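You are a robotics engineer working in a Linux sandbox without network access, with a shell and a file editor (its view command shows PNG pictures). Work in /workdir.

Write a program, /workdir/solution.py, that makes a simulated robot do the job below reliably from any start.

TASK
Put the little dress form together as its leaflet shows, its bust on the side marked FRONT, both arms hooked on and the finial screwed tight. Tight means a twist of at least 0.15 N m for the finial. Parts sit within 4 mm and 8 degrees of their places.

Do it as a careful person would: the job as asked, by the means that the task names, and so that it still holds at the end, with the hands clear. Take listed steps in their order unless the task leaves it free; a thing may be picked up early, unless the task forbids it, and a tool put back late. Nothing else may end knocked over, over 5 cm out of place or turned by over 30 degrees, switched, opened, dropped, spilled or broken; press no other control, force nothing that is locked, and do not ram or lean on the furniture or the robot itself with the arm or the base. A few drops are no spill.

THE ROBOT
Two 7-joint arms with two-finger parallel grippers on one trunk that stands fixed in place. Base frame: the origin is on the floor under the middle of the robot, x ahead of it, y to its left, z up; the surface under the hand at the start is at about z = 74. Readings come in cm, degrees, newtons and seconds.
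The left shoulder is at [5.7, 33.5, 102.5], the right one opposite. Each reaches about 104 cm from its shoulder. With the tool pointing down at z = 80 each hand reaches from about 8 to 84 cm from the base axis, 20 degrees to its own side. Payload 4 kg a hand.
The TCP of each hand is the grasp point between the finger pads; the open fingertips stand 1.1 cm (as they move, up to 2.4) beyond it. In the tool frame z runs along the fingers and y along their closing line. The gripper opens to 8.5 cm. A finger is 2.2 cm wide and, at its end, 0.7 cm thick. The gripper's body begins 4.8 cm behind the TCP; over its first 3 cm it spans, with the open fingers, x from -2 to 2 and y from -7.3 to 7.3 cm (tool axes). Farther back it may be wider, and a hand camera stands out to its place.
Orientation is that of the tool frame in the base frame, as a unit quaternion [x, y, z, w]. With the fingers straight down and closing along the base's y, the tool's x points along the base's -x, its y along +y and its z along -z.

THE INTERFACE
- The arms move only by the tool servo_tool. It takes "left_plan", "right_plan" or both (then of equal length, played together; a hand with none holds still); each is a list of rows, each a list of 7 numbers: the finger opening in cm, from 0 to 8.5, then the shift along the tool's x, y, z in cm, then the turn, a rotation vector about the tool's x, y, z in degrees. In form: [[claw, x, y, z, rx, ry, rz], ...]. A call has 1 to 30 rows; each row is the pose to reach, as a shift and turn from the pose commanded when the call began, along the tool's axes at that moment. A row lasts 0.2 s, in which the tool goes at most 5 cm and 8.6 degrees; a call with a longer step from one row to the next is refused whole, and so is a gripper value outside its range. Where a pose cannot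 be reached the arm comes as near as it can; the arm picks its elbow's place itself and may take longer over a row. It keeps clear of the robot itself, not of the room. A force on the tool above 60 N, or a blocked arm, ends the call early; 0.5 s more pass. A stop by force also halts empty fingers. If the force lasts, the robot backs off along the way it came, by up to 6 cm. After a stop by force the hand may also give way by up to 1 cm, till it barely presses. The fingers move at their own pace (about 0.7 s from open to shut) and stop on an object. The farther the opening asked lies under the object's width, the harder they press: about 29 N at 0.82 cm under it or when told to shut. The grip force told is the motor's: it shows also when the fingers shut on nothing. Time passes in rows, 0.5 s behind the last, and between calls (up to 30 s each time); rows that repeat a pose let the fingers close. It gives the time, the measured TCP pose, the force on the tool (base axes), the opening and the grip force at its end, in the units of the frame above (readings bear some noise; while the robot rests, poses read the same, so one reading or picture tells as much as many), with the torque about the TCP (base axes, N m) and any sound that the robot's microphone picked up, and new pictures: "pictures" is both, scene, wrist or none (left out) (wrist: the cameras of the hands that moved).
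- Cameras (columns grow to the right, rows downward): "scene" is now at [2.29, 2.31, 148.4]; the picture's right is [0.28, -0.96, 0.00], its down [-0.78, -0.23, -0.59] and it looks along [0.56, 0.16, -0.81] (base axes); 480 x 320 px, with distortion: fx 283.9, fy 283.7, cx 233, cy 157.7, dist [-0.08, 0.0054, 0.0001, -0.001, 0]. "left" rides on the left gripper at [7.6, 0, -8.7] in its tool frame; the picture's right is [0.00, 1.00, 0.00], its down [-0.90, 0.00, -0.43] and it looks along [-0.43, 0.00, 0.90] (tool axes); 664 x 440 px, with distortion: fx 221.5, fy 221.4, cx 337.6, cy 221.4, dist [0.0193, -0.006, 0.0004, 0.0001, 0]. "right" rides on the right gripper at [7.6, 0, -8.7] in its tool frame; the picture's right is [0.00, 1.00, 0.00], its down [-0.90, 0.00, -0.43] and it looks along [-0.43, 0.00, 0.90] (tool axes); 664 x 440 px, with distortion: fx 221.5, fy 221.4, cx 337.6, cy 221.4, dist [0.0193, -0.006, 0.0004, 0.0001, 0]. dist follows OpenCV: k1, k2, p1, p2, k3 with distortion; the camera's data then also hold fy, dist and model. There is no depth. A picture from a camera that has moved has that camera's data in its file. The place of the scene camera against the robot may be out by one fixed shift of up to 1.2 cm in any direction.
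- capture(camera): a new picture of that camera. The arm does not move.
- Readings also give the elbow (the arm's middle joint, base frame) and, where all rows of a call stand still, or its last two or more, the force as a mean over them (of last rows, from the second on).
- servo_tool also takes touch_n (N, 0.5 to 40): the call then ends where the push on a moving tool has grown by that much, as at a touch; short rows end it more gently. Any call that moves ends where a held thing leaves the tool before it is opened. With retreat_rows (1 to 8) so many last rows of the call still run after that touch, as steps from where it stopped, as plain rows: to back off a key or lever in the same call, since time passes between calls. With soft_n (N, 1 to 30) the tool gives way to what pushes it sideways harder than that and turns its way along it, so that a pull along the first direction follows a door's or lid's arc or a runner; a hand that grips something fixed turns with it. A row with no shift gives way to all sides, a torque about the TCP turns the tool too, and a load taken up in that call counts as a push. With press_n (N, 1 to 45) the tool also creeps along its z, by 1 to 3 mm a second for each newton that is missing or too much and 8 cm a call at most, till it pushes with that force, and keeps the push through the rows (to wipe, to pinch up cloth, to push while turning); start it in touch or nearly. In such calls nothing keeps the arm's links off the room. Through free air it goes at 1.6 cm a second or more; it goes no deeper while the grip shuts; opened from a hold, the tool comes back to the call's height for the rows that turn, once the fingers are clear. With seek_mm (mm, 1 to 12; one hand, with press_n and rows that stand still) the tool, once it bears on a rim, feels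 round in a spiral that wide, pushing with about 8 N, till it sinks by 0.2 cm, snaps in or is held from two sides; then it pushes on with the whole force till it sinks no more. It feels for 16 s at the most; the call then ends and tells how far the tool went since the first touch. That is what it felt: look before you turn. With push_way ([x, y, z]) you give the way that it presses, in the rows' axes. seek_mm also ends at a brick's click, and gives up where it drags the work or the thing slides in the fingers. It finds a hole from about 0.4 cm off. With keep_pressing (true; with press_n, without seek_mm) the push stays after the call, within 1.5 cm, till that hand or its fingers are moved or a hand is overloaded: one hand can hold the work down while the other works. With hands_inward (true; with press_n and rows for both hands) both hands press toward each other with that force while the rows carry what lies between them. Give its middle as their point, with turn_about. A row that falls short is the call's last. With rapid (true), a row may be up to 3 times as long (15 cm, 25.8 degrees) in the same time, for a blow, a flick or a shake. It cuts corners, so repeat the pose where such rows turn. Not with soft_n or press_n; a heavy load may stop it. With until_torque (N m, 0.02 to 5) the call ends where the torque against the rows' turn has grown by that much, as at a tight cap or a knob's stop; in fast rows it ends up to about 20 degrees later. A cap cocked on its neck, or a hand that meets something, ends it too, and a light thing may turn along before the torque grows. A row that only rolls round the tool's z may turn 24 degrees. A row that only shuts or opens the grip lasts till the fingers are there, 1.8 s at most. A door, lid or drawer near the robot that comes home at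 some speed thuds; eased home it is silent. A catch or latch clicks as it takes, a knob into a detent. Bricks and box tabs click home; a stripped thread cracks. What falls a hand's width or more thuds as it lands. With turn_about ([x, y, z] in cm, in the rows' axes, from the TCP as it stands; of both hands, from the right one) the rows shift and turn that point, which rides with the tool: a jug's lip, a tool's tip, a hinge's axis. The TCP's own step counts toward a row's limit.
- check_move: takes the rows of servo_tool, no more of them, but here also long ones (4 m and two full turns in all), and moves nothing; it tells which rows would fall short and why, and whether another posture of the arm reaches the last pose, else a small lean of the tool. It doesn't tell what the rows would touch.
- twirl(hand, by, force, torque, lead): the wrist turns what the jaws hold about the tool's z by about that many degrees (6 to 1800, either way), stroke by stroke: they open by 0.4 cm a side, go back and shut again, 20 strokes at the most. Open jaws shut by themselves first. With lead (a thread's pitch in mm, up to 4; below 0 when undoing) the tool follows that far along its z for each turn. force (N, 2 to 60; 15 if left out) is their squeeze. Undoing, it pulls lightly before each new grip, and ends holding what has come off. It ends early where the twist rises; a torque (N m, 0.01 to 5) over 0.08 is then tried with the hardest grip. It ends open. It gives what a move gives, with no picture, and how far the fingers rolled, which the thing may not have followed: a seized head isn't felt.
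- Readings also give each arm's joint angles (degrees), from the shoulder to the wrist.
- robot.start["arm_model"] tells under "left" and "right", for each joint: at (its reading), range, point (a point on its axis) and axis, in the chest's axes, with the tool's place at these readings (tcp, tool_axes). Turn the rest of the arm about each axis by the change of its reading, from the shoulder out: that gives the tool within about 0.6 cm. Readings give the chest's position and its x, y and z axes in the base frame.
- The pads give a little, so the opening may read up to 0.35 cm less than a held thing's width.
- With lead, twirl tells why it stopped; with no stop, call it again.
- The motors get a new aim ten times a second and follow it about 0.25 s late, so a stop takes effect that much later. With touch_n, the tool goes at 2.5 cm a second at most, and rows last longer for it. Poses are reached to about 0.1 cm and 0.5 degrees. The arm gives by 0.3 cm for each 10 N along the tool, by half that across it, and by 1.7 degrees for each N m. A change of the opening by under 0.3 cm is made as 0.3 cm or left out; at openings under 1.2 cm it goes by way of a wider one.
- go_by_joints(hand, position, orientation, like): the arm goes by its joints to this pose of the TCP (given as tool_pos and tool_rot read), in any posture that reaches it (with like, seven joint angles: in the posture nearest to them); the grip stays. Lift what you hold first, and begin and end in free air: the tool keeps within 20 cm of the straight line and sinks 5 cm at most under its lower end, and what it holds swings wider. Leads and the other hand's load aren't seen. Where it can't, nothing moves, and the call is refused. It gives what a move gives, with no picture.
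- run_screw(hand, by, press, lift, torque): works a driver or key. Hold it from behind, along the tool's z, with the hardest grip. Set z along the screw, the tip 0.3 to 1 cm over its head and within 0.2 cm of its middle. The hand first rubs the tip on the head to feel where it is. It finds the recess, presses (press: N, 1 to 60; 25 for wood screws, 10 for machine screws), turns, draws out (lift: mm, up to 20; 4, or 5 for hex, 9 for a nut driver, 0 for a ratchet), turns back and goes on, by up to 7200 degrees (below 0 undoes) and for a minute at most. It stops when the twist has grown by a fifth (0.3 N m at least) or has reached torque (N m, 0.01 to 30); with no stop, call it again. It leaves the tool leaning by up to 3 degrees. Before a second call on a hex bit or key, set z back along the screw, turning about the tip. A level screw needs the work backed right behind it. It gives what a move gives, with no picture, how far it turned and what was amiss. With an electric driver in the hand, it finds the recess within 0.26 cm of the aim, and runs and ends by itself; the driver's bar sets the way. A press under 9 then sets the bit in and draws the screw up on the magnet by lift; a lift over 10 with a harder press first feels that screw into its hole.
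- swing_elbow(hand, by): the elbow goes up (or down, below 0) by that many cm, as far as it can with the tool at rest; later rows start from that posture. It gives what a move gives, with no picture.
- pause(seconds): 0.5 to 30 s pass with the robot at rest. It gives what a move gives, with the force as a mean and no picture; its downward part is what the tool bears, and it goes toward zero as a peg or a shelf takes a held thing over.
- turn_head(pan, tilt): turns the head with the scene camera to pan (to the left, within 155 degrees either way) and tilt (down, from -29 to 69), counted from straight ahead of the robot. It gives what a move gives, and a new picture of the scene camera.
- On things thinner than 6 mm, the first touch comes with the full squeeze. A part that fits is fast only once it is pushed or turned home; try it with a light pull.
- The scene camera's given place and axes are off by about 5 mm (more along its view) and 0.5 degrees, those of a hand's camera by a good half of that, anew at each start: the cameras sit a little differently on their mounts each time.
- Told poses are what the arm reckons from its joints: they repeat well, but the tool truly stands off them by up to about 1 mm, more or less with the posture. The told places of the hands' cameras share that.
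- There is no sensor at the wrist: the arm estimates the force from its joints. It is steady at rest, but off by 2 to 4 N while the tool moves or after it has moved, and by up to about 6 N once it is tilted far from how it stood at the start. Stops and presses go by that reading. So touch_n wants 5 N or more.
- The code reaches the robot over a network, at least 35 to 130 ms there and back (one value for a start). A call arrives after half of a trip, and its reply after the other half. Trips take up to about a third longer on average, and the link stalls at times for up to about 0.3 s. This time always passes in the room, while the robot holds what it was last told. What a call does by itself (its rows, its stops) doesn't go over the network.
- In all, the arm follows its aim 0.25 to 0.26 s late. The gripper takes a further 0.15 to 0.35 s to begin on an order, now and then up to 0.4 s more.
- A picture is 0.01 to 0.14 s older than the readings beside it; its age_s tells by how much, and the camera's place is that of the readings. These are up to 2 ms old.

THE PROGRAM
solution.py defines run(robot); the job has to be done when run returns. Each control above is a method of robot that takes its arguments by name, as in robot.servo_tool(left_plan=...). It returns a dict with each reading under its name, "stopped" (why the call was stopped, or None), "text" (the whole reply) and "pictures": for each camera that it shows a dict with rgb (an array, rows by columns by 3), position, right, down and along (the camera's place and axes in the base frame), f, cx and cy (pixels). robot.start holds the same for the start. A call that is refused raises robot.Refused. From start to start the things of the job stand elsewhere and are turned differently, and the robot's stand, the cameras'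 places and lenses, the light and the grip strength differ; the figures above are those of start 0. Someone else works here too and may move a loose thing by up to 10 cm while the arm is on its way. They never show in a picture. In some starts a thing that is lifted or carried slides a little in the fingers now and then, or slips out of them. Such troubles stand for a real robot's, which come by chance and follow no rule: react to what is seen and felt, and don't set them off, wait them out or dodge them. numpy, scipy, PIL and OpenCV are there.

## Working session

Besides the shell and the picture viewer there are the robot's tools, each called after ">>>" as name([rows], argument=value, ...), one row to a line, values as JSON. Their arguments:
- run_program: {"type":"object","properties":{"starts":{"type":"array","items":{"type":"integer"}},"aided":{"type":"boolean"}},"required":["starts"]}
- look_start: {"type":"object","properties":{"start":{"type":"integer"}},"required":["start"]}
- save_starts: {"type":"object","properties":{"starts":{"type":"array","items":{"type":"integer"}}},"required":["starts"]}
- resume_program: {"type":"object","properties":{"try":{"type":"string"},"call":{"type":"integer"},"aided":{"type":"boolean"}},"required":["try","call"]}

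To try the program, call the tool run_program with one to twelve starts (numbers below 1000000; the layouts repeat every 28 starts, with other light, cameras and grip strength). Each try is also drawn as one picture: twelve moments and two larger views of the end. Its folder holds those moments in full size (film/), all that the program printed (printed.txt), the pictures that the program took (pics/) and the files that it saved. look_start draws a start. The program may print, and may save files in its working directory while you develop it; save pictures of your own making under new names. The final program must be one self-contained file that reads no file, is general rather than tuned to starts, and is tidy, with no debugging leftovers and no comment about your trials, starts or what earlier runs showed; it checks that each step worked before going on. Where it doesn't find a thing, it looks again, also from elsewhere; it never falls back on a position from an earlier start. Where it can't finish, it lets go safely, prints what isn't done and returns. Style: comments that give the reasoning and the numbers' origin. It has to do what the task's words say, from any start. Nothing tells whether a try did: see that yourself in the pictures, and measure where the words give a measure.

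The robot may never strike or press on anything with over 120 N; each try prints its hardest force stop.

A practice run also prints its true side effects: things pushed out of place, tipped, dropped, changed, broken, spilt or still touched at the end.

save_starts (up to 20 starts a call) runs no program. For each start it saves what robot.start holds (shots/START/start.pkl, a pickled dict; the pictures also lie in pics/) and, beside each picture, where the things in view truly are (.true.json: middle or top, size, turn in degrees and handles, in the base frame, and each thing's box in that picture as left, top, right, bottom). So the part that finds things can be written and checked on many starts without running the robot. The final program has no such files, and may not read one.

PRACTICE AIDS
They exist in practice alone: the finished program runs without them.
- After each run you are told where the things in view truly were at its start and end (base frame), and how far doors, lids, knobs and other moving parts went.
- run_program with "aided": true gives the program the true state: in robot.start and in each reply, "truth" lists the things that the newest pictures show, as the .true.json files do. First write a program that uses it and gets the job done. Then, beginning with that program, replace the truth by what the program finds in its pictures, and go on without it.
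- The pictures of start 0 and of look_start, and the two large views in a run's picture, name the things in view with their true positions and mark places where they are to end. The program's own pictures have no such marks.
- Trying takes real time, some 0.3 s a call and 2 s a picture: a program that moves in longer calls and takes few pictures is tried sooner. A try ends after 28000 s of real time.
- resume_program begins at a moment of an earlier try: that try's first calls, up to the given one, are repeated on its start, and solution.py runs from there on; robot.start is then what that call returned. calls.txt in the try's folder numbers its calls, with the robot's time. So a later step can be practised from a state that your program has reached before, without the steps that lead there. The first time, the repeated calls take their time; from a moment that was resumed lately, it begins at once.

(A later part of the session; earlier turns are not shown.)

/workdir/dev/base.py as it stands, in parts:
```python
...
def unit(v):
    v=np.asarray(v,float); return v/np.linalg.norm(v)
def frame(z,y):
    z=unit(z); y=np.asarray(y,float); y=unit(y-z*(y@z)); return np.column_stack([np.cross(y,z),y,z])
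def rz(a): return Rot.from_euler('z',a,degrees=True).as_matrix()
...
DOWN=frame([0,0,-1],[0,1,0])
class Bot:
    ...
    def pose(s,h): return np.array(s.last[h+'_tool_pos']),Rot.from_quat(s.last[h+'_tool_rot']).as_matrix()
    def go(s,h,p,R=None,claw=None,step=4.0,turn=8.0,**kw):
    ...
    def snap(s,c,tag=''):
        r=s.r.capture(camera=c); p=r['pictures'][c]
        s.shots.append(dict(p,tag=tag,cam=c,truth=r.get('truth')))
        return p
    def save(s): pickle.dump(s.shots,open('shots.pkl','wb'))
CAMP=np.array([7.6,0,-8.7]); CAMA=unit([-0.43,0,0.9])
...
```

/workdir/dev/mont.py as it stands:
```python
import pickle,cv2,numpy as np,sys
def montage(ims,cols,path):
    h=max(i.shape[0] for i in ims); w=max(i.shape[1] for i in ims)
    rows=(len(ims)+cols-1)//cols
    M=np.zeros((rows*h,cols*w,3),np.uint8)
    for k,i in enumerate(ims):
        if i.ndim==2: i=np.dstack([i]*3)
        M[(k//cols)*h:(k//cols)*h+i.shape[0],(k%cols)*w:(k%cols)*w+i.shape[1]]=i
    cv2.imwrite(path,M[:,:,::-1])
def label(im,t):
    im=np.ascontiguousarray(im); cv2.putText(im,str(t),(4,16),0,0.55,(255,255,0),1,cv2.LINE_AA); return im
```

View /workdir/pics/a.png

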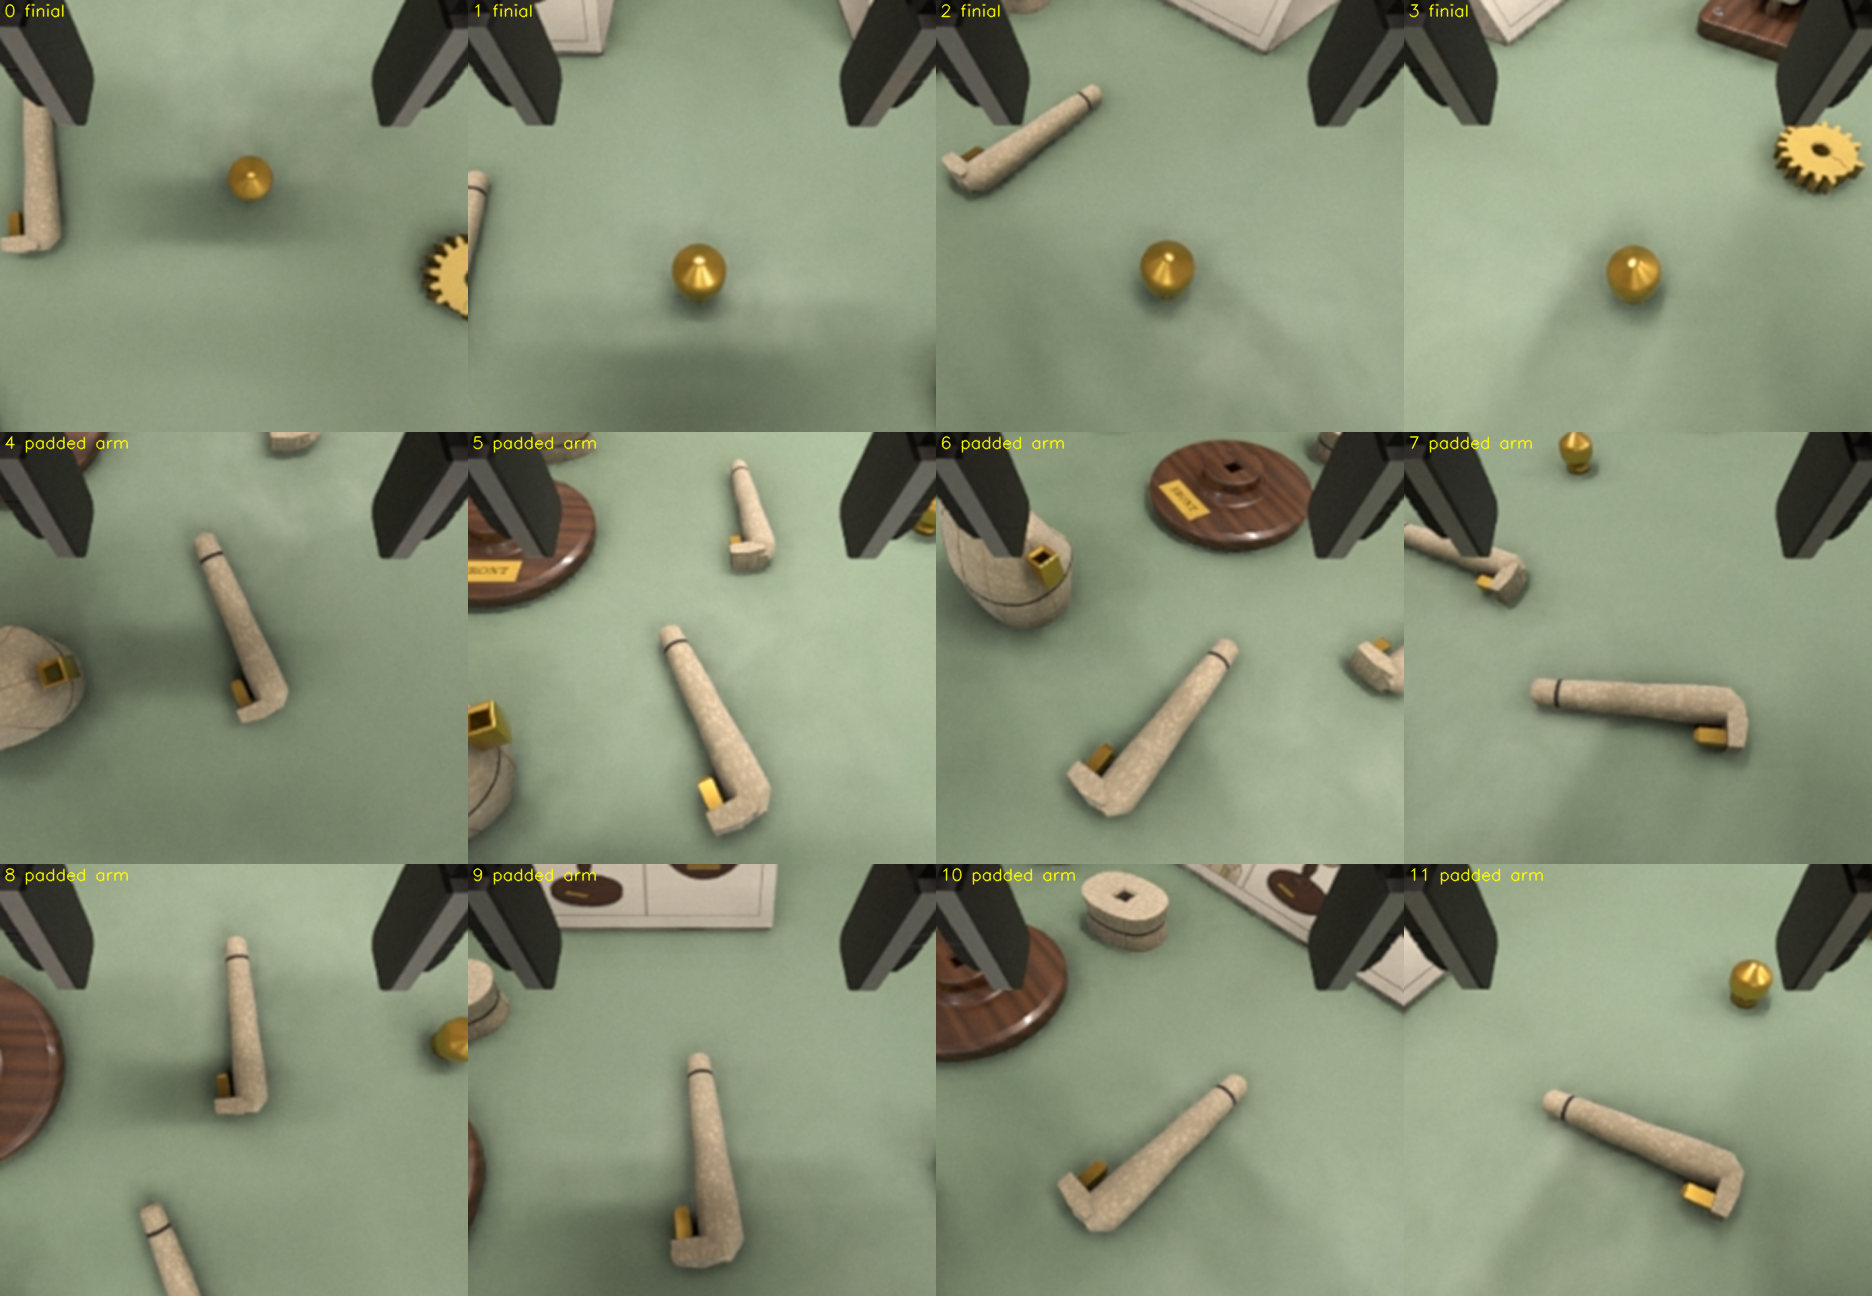

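View /workdir/pics/b.png

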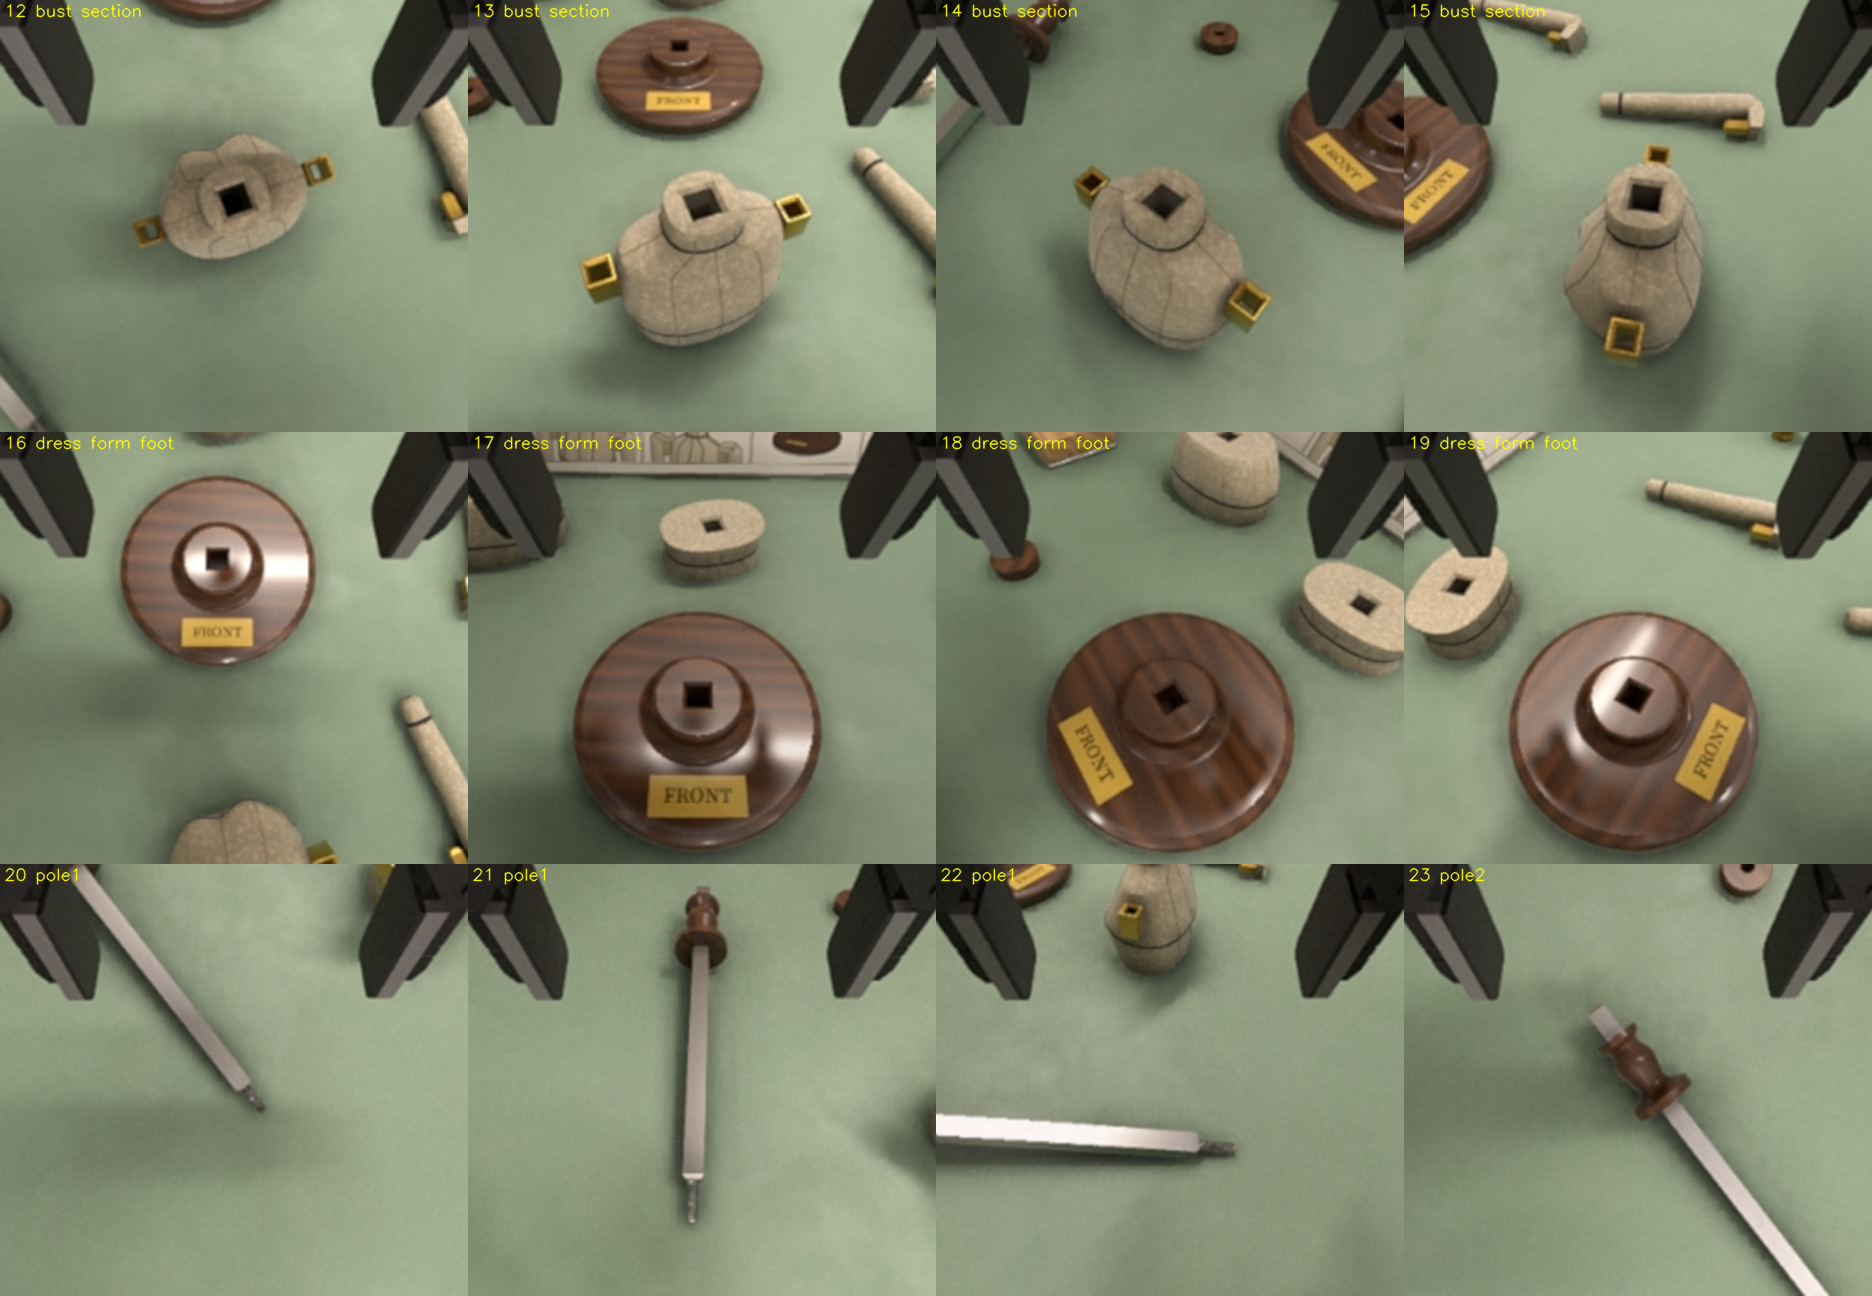

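View /workdir/pics/c.png

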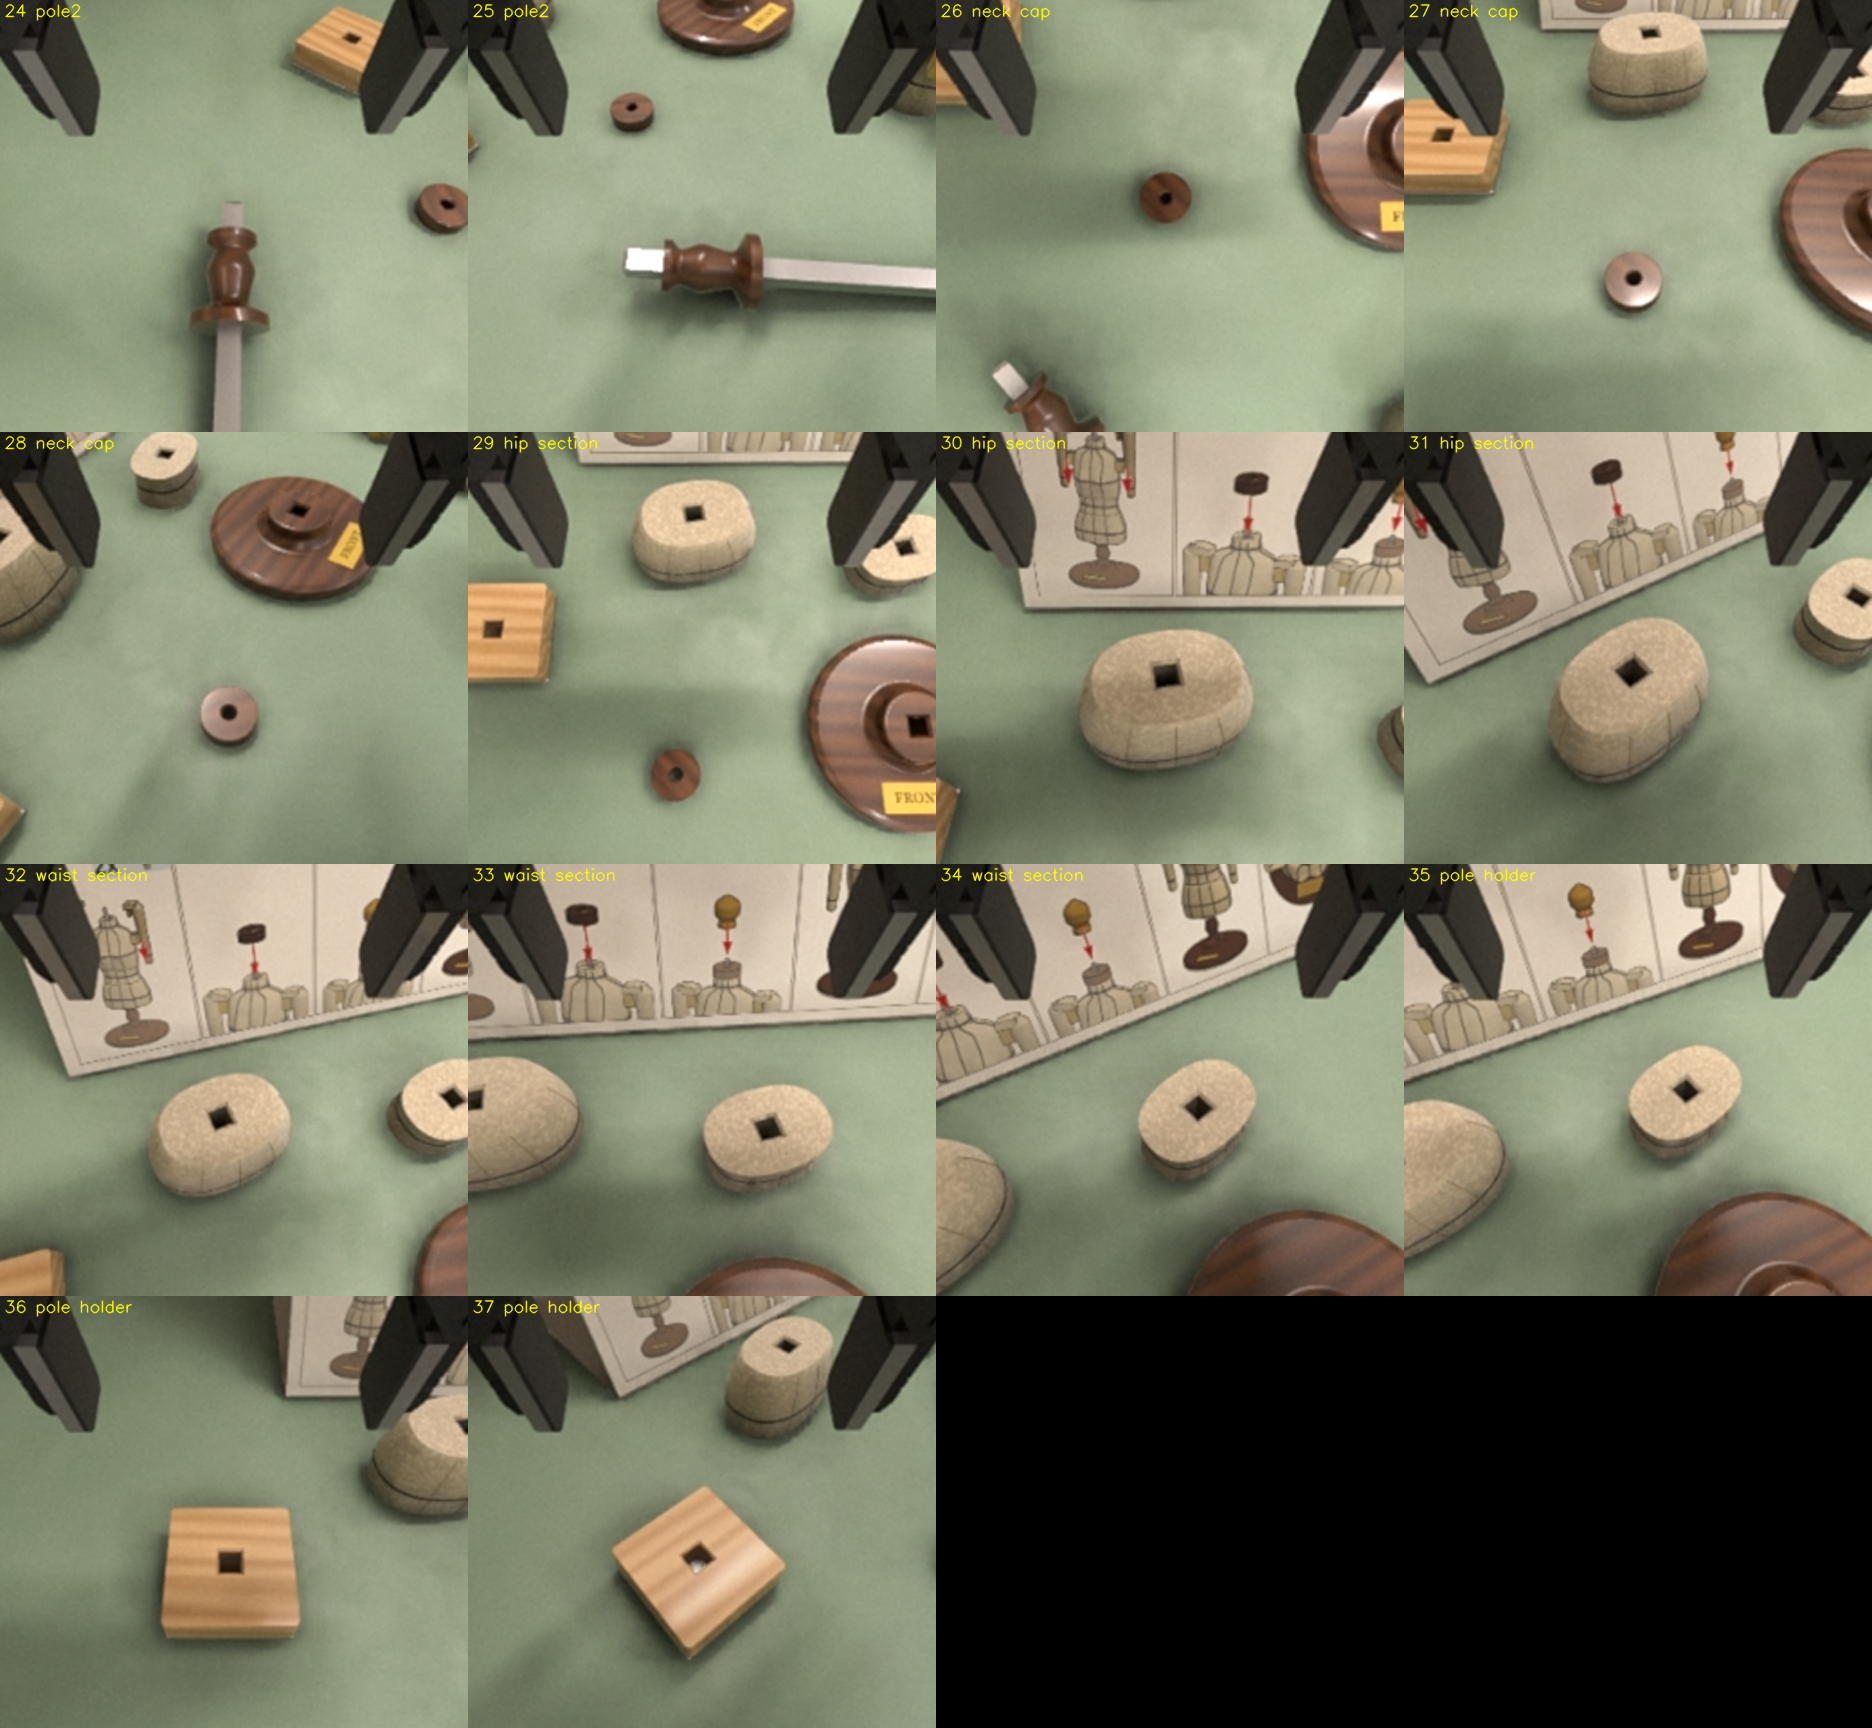

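```bash
cd /workdir; python3 - <<'E'
import cv2
a=cv2.imread('pics/leaf1.png'); b=cv2.imread('pics/leaf2.png')
import numpy as np
cv2.imwrite('pics/a.png',np.hstack([a[150:900,350:1200],b[150:900,300:1150]]))
E
```

```text
(no output)
```

View /workdir/pics/a.png

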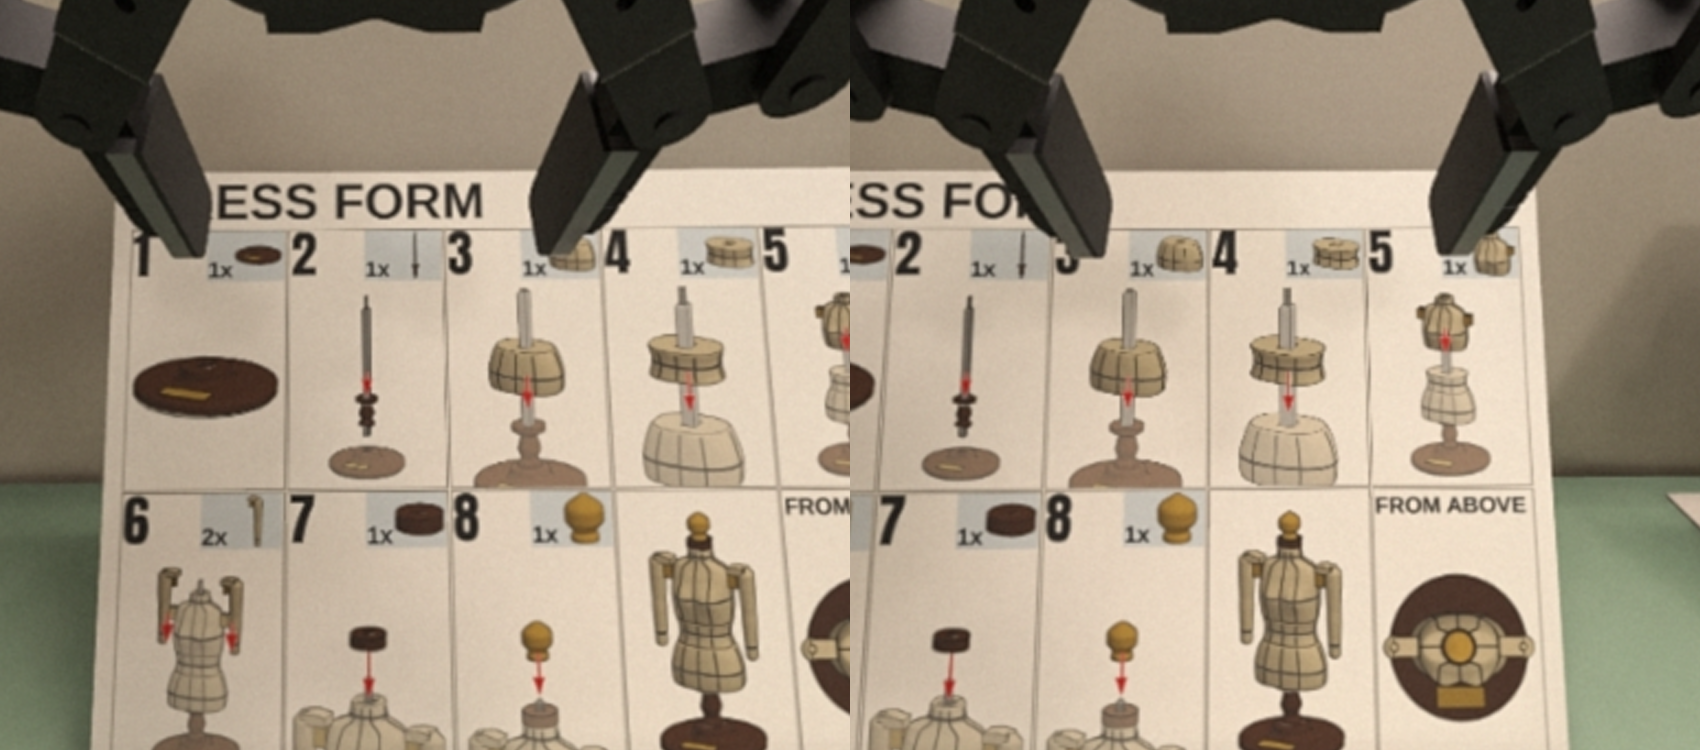

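```bash
cd /workdir; cat > dev/kin.py <<'E'
def skew(a): return np.array([[0,-a[2],a[1]],[a[2],0,-a[0]],[-a[1],a[0],0]])
class Chain:
    def __init__(s,start,h):
        m=start['arm_model'][h]; C=np.array(start['chest axes']).T; o=np.array(start['chest position'])
        s.at=np.array(m['at']); s.lo,s.hi=np.array(m['range']).T
        s.pt=np.array(m['point'])@C.T+o; s.ax=np.array([unit(C@a) for a in m['axis']])
        s.tcp=C@m['tcp']+o; s.R=Rot.from_matrix(C@np.array(m['tool_axes']).T).as_matrix()
        s.K=np.array([skew(a) for a in s.ax]); s.K2=s.K@s.K
    def fk(s,q):
        """q (...,7) -> tcp, R, joint points, joint axes"""
        q=np.asarray(q,float); a=np.radians(q-s.at)
        R=np.broadcast_to(np.eye(3),q.shape[:-1]+(3,3)); t=np.zeros(q.shape[:-1]+(3,)); P=[];A=[]
        for i in range(7):
            p=R@s.pt[i]+t; P.append(p); A.append(R@s.ax[i])
            R=R@(np.eye(3)+np.sin(a[...,i,None,None])*s.K[i]+(1-np.cos(a[...,i,None,None]))*s.K2[i]); t=p-R@s.pt[i]
        return R@s.tcp+t,R@s.R,np.stack(P,-2),np.stack(A,-2)
    def ik(s,p,R,q,n=40,wrap=True):
        q=np.array(q,float,ndmin=2)
        for _ in range(n):
            t,Q,P,A=s.fk(q)
            e=np.concatenate([p-t,30*Rot.from_matrix(R@Q.transpose(0,2,1)).as_rotvec()],1)
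            J=np.concatenate([np.cross(A,t[:,None]-P),30*A],2).transpose(0,2,1)
            d=(J.transpose(0,2,1)@np.linalg.solve(J@J.transpose(0,2,1)+4*np.eye(6),e[...,None]))[...,0]
            d=np.degrees(d); d*=np.minimum(1,30/(1e-9+abs(d).max(1)))[:,None]
            q=q+d
            if wrap: q[:,::2]=(q[:,::2]+180)%360-180
            q[:,1::2]=np.clip(q[:,1::2],s.lo[1::2],s.hi[1::2])
        return q,np.linalg.norm(e,axis=1)
E
cat > t.py <<'E'
exec(open('dev/base.py').read()); exec(open('dev/kin.py').read())
np.set_printoptions(precision=2,suppress=True,linewidth=150)
st=pickle.load(open('shots/12/start.pkl','rb'))
for h in('left','right'):
    c=Chain(st,h)
    t,R,P,A=c.fk(np.zeros(7)); print(h,t,R,P,A,sep='\n')
c=Chain(st,'left')
print(c.fk([-10.3, 75.1, -97.2, 43.3, 84.7, 105.5, 145.3])[0],[70.4,24.23,92.12])
print(c.fk([34.3, 71.5, -29.2, 2.2, 51.4, 73.6, 144.7])[0],[83.16,-6.95,101.61])
c=Chain(st,'right')
for f in ([68.5,0],[68.5,-5],[68.5,-10],[63.5,0],[63.5,5]):
  for z in (97,99,101):
    q,e=c.ik(np.array([*f,z]),rz(-90)@DOWN,[[0,60,-30,30,30,100,80]],200); print(f,z,q,e)
E
python3 t.py
```

```text
left
[  6.    32.85 206.94]
[[-1. -0.  0.]
 [ 0. -1.  0.]
 [ 0.  0.  1.]]
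[[  6.01  32.99  89.64]
 [  6.01  33.52 102.48]
 [  6.01  34.17 123.52]
 [  6.02  33.52 144.56]
 [  6.01  32.89 165.4 ]
 [  6.01  32.87 175.99]
 [  6.01  32.85 192.74]]
[[ 0.  0. -1.]
 [ 0.  1.  0.]
 [-0.  0.  1.]
 [ 0.  1. -0.]
 [-0.  0.  1.]
 [ 0.  1.  0.]
 [ 0.  0.  1.]]
right
[  6.   -32.88 206.94]
[[-1. -0.  0.]
 [ 0. -1.  0.]
 [ 0.  0.  1.]]
[[  5.99 -33.01  89.64]
 [  5.99 -33.55 102.48]
 [  5.98 -34.19 123.52]
 [  6.   -33.56 144.55]
 [  6.   -32.91 165.4 ]
 [  6.   -32.89 175.99]
 [  6.   -32.88 192.73]]
[[ 0.  0.  1.]
 [ 0.  1.  0.]
 [-0. -0. -1.]
 [ 0.  1. -0.]
 [-0. -0. -1.]
 [ 0.  1. -0.]
 [-0. -0. -1.]]
[70.39 24.17 92.07] [70.4, 24.23, 92.12]
[ 83.16  -6.97 101.59] [83.16, -6.95, 101.61]
[68.5, 0] 97 [[ 28.74  72.85 -18.85   2.    19.69 112.33  63.77]] [7.15]
[68.5, 0] 99 [[ 28.65  72.44 -11.95   2.    12.85 115.63  63.82]] [9.74]
[68.5, 0] 101 [[ 28.28  71.68  -5.77   2.     6.35 117.    63.25]] [10.88]
[68.5, -5] 97 [[ 21.52  65.73 -29.98  11.73  28.   103.99  62.5 ]] [0.]
[68.5, -5] 99 [[ 24.13  68.49 -27.54   2.    27.52 111.09  65.82]] [1.44]
[68.5, -5] 101 [[ 24.84  68.49 -22.77   2.    23.49 114.48  67.01]] [4.84]
[68.5, -10] 97 [[ 13.73  59.43 -31.52  27.54  26.93  96.4   62.22]] [0.]
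[68.5, -10] 99 [[ 14.96  59.87 -31.17  22.27  27.09 100.6   63.55]] [0.]
[68.5, -10] 101 [[ 16.74  61.13 -30.53  14.86  27.55 105.86  65.5 ]] [0.]
[63.5, 0] 97 [[ 22.91  58.72 -31.79  29.31  26.9   95.57  52.1 ]] [0.]
[63.5, 0] 99 [[ 24.05  59.03 -31.53  24.38  27.05  99.61  53.33]] [0.]
[63.5, 0] 101 [[ 25.64  59.98 -31.03  17.78  27.46 104.47  55.03]] [0.]
[63.5, 5] 97 [[ 33.06  69.45 -29.11   2.    28.76 108.79  55.94]] [0.]
[63.5, 5] 99 [[ 33.88  69.38 -25.38   2.    25.75 111.95  57.16]] [3.26]
[63.5, 5] 101 [[ 34.37  69.32 -19.99   2.    20.96 115.42  58.12]] [6.53]
```

```bash
cd /workdir; cat >> dev/kin.py <<'E'
def postures(c,h,p,R):
    rng=np.random.default_rng(0); sg=1 if h=='left' else -1
    az=np.degrees(np.arctan2(p[1]-sg*33,p[0]-6))
    S=np.array([[-sg*az+e*0.3,45,e,70,j5,j6,0] for e in(-60,-30,0) for j5,j6 in((0,60),(90,60),(-90,60),(0,-50))],float)
    q,e=c.ik(p,R,S,60)
    q=q[e<0.05]
    if not len(q): return q
    m=np.minimum(q-c.lo,c.hi-q)
    cost=(np.maximum(0,40-m)**2).sum(1)/100+((q[:,2]+30)/40)**2+(q[:,4]/100)**2
    return q[np.argsort(cost)]
def jump(b,h,p,R):
    c=Chain(b.r.start,h); q=postures(c,h,np.asarray(p,float),R)
    if not len(q): print('no posture',h,p); return False
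    try: b.last=b.r.go_by_joints(hand=h,position=[float(x) for x in p],orientation=Rot.from_matrix(R).as_quat().tolist(),like=q[0].tolist())
    except b.r.Refused as e: print('refused',e); return False
    p1,R1=b.pose(h)
    print(h,'jump',np.round(p,2),p1,round(np.degrees(Rot.from_matrix(R1.T@R).magnitude()),2),np.round(q[0]),b.last[h+'_joint angles'],b.last['stopped'],b.last['time_s'])
    return True
def cam_pose(target,look,down,dist):
    """tool pose whose camera looks along `look` at target, picture-down as near to `down` as it goes"""
    Cc=frame(CAMA,[-0.9,0,-0.43]); W=frame(look,down); R=W@Cc.T
    return np.asarray(target,float)-unit(look)*dist-R@CAMP,R
def hold(b,h,claw,n=5,**kw):
    b.claw[h]=claw
    b.last=b.r.servo_tool(**{h+'_plan':[[claw,0,0,0,0,0,0]]*n},pictures='none',**kw)
    print(h,'grip',b.last[h+'_grip_width'],b.last[h+'_grasp_force'],b.last[h+'_wrist_force'],b.last['stopped'],b.pose(h)[0],b.last['time_s'])
E
cat dev/base.py dev/kin.py > solution.py; cat >> solution.py <<'E'
def run(robot):
    b=Bot(robot)
    print(robot.check_move(right_plan=[[8.5,0,0,10,0,0,0],[8.5,-40,0,10,0,0,0],[8.5,0,0,10,0,0,90],[8.5,0,0,10,0,0,-90]]))
    # right hand hangs still; the left camera looks at it
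    for yaw,claw in ((0,8.5),(-90,8.5),(-90,4),(-90,1),(-180,1)):
        jump(b,'right',[45,-12,95],rz(yaw)@DOWN); hold(b,'right',claw)
        if yaw==0:
            p,R=cam_pose([45,-12,103],[0,-1,0],[0,0,-1],24); jump(b,'left',p+[0,0,0],R)
        b.snap('left','hand'); b.shots[-1]['other']=b.pose('right'); b.snap('right','own%g'%claw);b.shots[-1]['tool']=b.pose('right')
    jump(b,'left',[45,30,105],DOWN)
    jump(b,'right',[63.5,-9,90],rz(-90)@DOWN); hold(b,'right',0)
    b.go('right',[63.5,-9,78]); r=b.go('right',[63.5,-9,74],step=0.3,touch_n=5); print(r['text'])
    p,R=b.pose('right'); b.go('right',p+[0,0,0.5])
    for k in range(4):
        p,R=b.pose('right'); r=b.go('right',p+[0,0.8,0],step=0.1,touch_n=12); print(r['right_wrist_force'])
        if r['stopped']: break
    hold(b,'right',0)
    p,R=b.pose('right'); b.go('right',p+[0,-1,0]); b.go('right',p+[0,-1,15]); hold(b,'right',8.5); b.snap('right')
    b.save()
E
```

```text
(no output)
```

>>> run_program(starts=[12], aided=true)

```text
start 12: the program ran to its end; ended at 57 s after 37 calls; force stops 0; side effects: none; picture: runs/006_start12/film.png
truly, at the start (base frame, cm): square pole middle [43.4, 15.4, 75.3], turned -52.0 degrees; hip section middle [76.0, 12.6, 76.3], turned -81.0 degrees; waist section middle [74.6, -0.9, 75.3], turned -77.0 degrees; bust section middle [47.8, -1.1, 78.0], turned 110.0 degrees; padded arm middle [51.0, -12.4, 74.7], turned -66.0 degrees; padded arm middle [66.1, -15.6, 74.7], turned -84.0 degrees; neck cap middle [60.9, 13.8, 74.5], turned -131.0 degrees; finial middle [65.0, -28.1, 75.4], turned 154.0 degrees; dress form foot middle [63.5, 0.0, 75.3], turned -90.0 degrees; pole holder middle [69.5, 25.0, 75.1], turned -90.0 degrees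; broken gear middle [59.5, -40.5, 74.6], turned -90.0 degrees; crank middle [66.5, -54.2, 81.7], turned -90.0 degrees
truly, at the end (base frame, cm): square pole middle [43.4, 15.4, 75.3], turned -52.0 degrees; hip section middle [76.0, 12.6, 76.3], turned -81.0 degrees; waist section middle [74.6, -0.9, 75.3], turned -77.0 degrees; bust section middle [47.8, -1.1, 78.0], turned 110.0 degrees; padded arm middle [51.0, -12.4, 74.7], turned -66.0 degrees; padded arm middle [66.1, -15.6, 74.7], turned -84.0 degrees; neck cap middle [60.9, 13.8, 74.5], turned -131.0 degrees; finial middle [65.0, -28.1, 75.4], turned 154.0 degrees; dress form foot middle [63.5, 0.9, 75.3], turned -90.0 degrees; dress form leaflet middle [92.4, 0.0, 87.3], turned -90.0 degrees; pole holder middle [69.5, 25.0, 75.1], turned -90.0 degrees; broken gear middle [59.5, -40.5, 74.6], turned -90.0 degrees
4] None [63.52 -9.03 90.  ] 35.0
right go [63.5 -9.  78. ] -> [63.55 -8.94 78.03] ang 0.0 None [-1.1, 0.4, 0.8] [10.3, 60.9, -28.4, 62.7, 27.6, 62.6, 51.2]
right go [63.5 -9.  74. ] -> [63.55 -9.01 76.43] ang 0.0 stopped in row 8 (right hand): the force on the tool changed by as much as was asked; the commanded pose now lies on the row's line, as far along as the tool got [-1.3, -0.1, 0.6] [10.4, 62.1, -27.9, 63.2, 28.0, 60.9, 51.0]
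time_s: 38.7
left_tool_pos: [44.99, 29.99, 105.0]
left_tool_rot: [0.001, 1.0, 0.0, 0.002]
left_wrist_force: [-0.3, -1.4, 3.1]
left_wrist_torque: [0.19, -0.06, -0.16]
left_grip_width: 8.53
left_grasp_force: 0.0
left_joint angles: [-46.0, 31.4, -80.7, 91.0, 31.2, 84.1, 143.6]
left_elbow: [20.1, 49.1, 138.71]
right_tool_pos: [63.55, -9.01, 76.43]
right_tool_rot: [0.708, 0.706, 0.0, -0.002]
right_wrist_force: [-1.3, -0.1, 0.6]
right_wrist_torque: [0.01, -0.1, 0.01]
right_grip_width: 0.0
right_grasp_force: 27.0
right_joint angles: [10.4, 62.1, -27.9, 63.2, 28.0, 60.9, 51.0]
right_elbow: [42.59, -26.92, 122.42]
right joints allow a turn about the tool's z of: [270.0, -140.0]
chest position: [0.0, -0.01, 102.48]
chest axes: [[1.0, 0.0, 0.0], [0.0, 1.0, 0.0], [0.0, 0.0, 1.0]]
head pan, tilt: [1.1, 54.7]
stopped in row 8 (right hand): the force on the tool changed by as much as was asked; the commanded pose now lies on the row's line, as far along as the tool got
right go [63.55 -9.01 76.93] -> [63.51 -9.02 76.96] ang 0.0 None [-0.3, 0.8, -2.7] [10.3, 61.6, -28.0, 63.2, 27.8, 61.4, 51.1]
right go [63.51 -8.22 76.96] -> [63.48 -8.23 76.88] ang 0.0 None [-0.1, 0.7, 0.5] [11.2, 62.0, -27.9, 62.4, 27.7, 61.7, 50.6]
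[-0.1, 0.7, 0.5]
right go [63.48 -7.43 76.88] -> [63.5  -7.47 76.88] ang 0.0 None [-0.3, 1.0, 0.6] [12.0, 62.4, -27.9, 61.4, 27.6, 62.3, 50.3]
[-0.3, 1.0, 0.6]
right go [63.5  -6.67 76.88] -> [63.51 -6.93 76.9 ] ang 0.3 None [-1.7, -4.0, 0.7] [12.9, 62.8, -27.6, 60.3, 27.6, 63.0, 49.9]
[-1.7, -4.0, 0.7]
right go [63.51 -6.13 76.9 ] -> [63.52 -6.02 76.9 ] ang 0.11 None [-0.8, -2.5, 0.8] [13.7, 63.2, -27.6, 59.3, 27.5, 63.4, 49.5]
[-0.8, -2.5, 0.8]
right grip 0.0 24.7 [-0.8, -2.4, 1.0] None [63.52 -6.02 76.9 ] 50.2
right go [63.52 -7.02 76.9 ] -> [63.49 -6.84 76.91] ang 0.23 None [-2.5, 1.8, 0.5] [12.7, 62.7, -27.7, 60.7, 27.4, 62.6, 50.1]
right go [63.52 -7.02 91.9 ] -> [63.51 -7.04 91.82] ang 0.0 None [-0.1, 2.5, -0.4] [13.2, 53.5, -29.6, 50.8, 23.5, 80.5, 53.8]
right grip 8.53 0.1 [-0.2, 2.3, -0.5] None [63.5  -7.04 91.82] 56.4
```

```bash
cd /workdir; head -12 runs/006_start12/printed.txt | cut -c1-1500; python3 - <<'E'
import sys; sys.path.insert(0,'dev')
from mont import *
exec(open('dev/base.py').read())
S=pickle.load(open('runs/006_start12/shots.pkl','rb'))
def proj(s,X):
    Rm=np.array([s['right'],s['down'],s['along']]); K=np.array([[s['f'],0,s['cx']],[0,s['fy'],s['cy']],[0,0,1]])
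    Y=(np.asarray(X,float).reshape(-1,3)-s['position'])@Rm.T
    return cv2.projectPoints(Y,np.zeros(3),np.zeros(3),K,s['dist'])[0].reshape(-1,2)
ims=[]
for s in S:
    if s['tag']!='hand': continue
    p,R=s['other']; k=2.6
    im=cv2.resize((255*(s['rgb']/255)**0.6).astype(np.uint8),None,fx=k,fy=k,interpolation=cv2.INTER_CUBIC)
    for z in range(-18,4,2):
        for x in range(-8,13,2):
            u=proj(s,[p[0]-x,p[1],p[2]-z])[0]*k+(k-1)/2
            cv2.circle(im,tuple(np.round(u).astype(int)),3 if x==0 or z==0 else 1,(255,0,0),-1)
    ims.append(im[280:900,560:1200])
montage(ims[:4]+[ims[4]],3,'pics/a.png')
E
```

```text
{'stopped': None, 'text': 'right hand would fall short: row 2, 3, 4 (row 2: joint 4 at its end (1 is at the shoulder); short by 16.7 cm and 0.0 degrees; another posture of the arm reaches the last pose)', 'right hand would fall short': 'row 2, 3, 4 (row 2: joint 4 at its end (1 is at the shoulder); short by 16.7 cm and 0.0 degrees; another posture of the arm reaches the last pose)', 'truth': [{'name': 'square pole', 'centre': [43.4, 15.4, 75.3], 'size': [3.6, 3.6, 23.2], 'yaw': -52.0, 'tilt': 95, 'foot_top_z': [72.5, 78.1]}, {'name': 'hip section', 'centre': [76.0, 12.6, 76.3], 'size': [8.2, 5.4, 4.6], 'yaw': -81.0, 'tilt': 0, 'foot_top_z': [74.0, 78.6]}, {'name': 'waist section', 'centre': [74.6, -0.9, 75.3], 'size': [6.4, 4.5, 2.6], 'yaw': -77.0, 'tilt': 0, 'foot_top_z': [74.0, 76.6]}, {'name': 'bust section', 'centre': [47.8, -1.1, 78.0], 'size': [8.9, 5.6, 8.0], 'yaw': 110.0, 'tilt': 0, 'foot_top_z': [74.0, 82.0]}, {'name': 'padded arm', 'centre': [51.0, -12.4, 74.7], 'size': [2.9, 1.8, 10.3], 'yaw': -66.0, 'tilt': 88, 'foot_top_z': [73.5, 76.0]}, {'name': 'padded arm', 'centre': [66.1, -15.6, 74.7], 'size': [2.9, 1.8, 10.3], 'yaw': -84.0,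 'tilt': 88, 'foot_top_z': [73.5, 76.0]}, {'name': 'neck cap', 'centre': [60.9, 13.8, 74.5], 'size': [2.9, 2.9, 1.0], 'yaw': -131.0, 'tilt': 0, 'foot_top_z': [74.0, 75.0]}, {'name': 'finial', 'centre': [65.0, -28.1, 75.4], 'size': [2.5, 2.5, 2.9], 'yaw': 154.0, 'tilt': 0, 'foot_top_z': [74.0, 76.9]}, {'name': 'dress form foot', 'centre':
right jump [ 45 -12  95] [ 44.99 -11.99  95.06] 0.32 [  0.  30. -43.  94.  22.  65. 132.] [0.2, 29.4, -42.1, 94.5, 21.4, 64.2, 132.0] None 1.8
right grip 8.53 0.0 [0.1, 0.2, 1.1] None [ 45.   -11.98  94.98] 3.4
refused it found no way there; nothing moved
right jump [ 45 -12  95] [ 44.98 -12.01  94.99] 0.2 [  9.  26. -28.  95.  14.  63.  49.] [9.9, 26.1, -26.7, 94.7, 13.0, 62.4, 49.8] None 8.9
right grip 8.53 0.1 [-1.3, 0.6, 1.4] None [ 44.98 -12.02  94.99] 10.6
right jump [ 45 -12  95] [ 44.98 -12.02  94.99] 0.2 [  9.  26. -28.  95.  14.  63.  49.] [9.8, 26.1, -26.7, 94.7, 13.1, 62.4, 49.9] None 11.8
right grip 4.0 0.1 [-1.3, 0.6, 1.3] None [ 44.98 -12.02  94.99] 14.2
right jump [ 45 -12  95] [ 44.98 -12.02  94.99] 0.2 [  9.  26. -28.  95.  14.  63.  49.] [9.8, 26.1, -26.7, 94.7, 13.1, 62.4, 49.9] None 15.4
right grip 1.01 0.1 [-1.3, 0.7, 1.4] None [ 44.98 -12.02  94.99] 17.5
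right jump [ 45 -12  95] [ 45.03 -12.01  95.  ] 0.2 [ 10.  26. -26.  95.  12.  62. -40.] [11.4, 25.7, -24.1, 94.6, 11.4, 62.2, -38.7] None 23.1
right grip 1.01 0.0 [-0.5, 1.2, 0.8] None [ 45.03 -12.01  95.  ] 24.7Traceback (most recent call last):
  File "<stdin>", line 17, in <module>
cv2.error: OpenCV(4.12.0) :-1: error: (-5:Bad argument) in function 'circle'
> Overload resolution failed:
>  - Can't parse 'center'. Sequence item with index 0 has a wrong type
>  - Can't parse 'center'. Sequence item with index 0 has a wrong type
```

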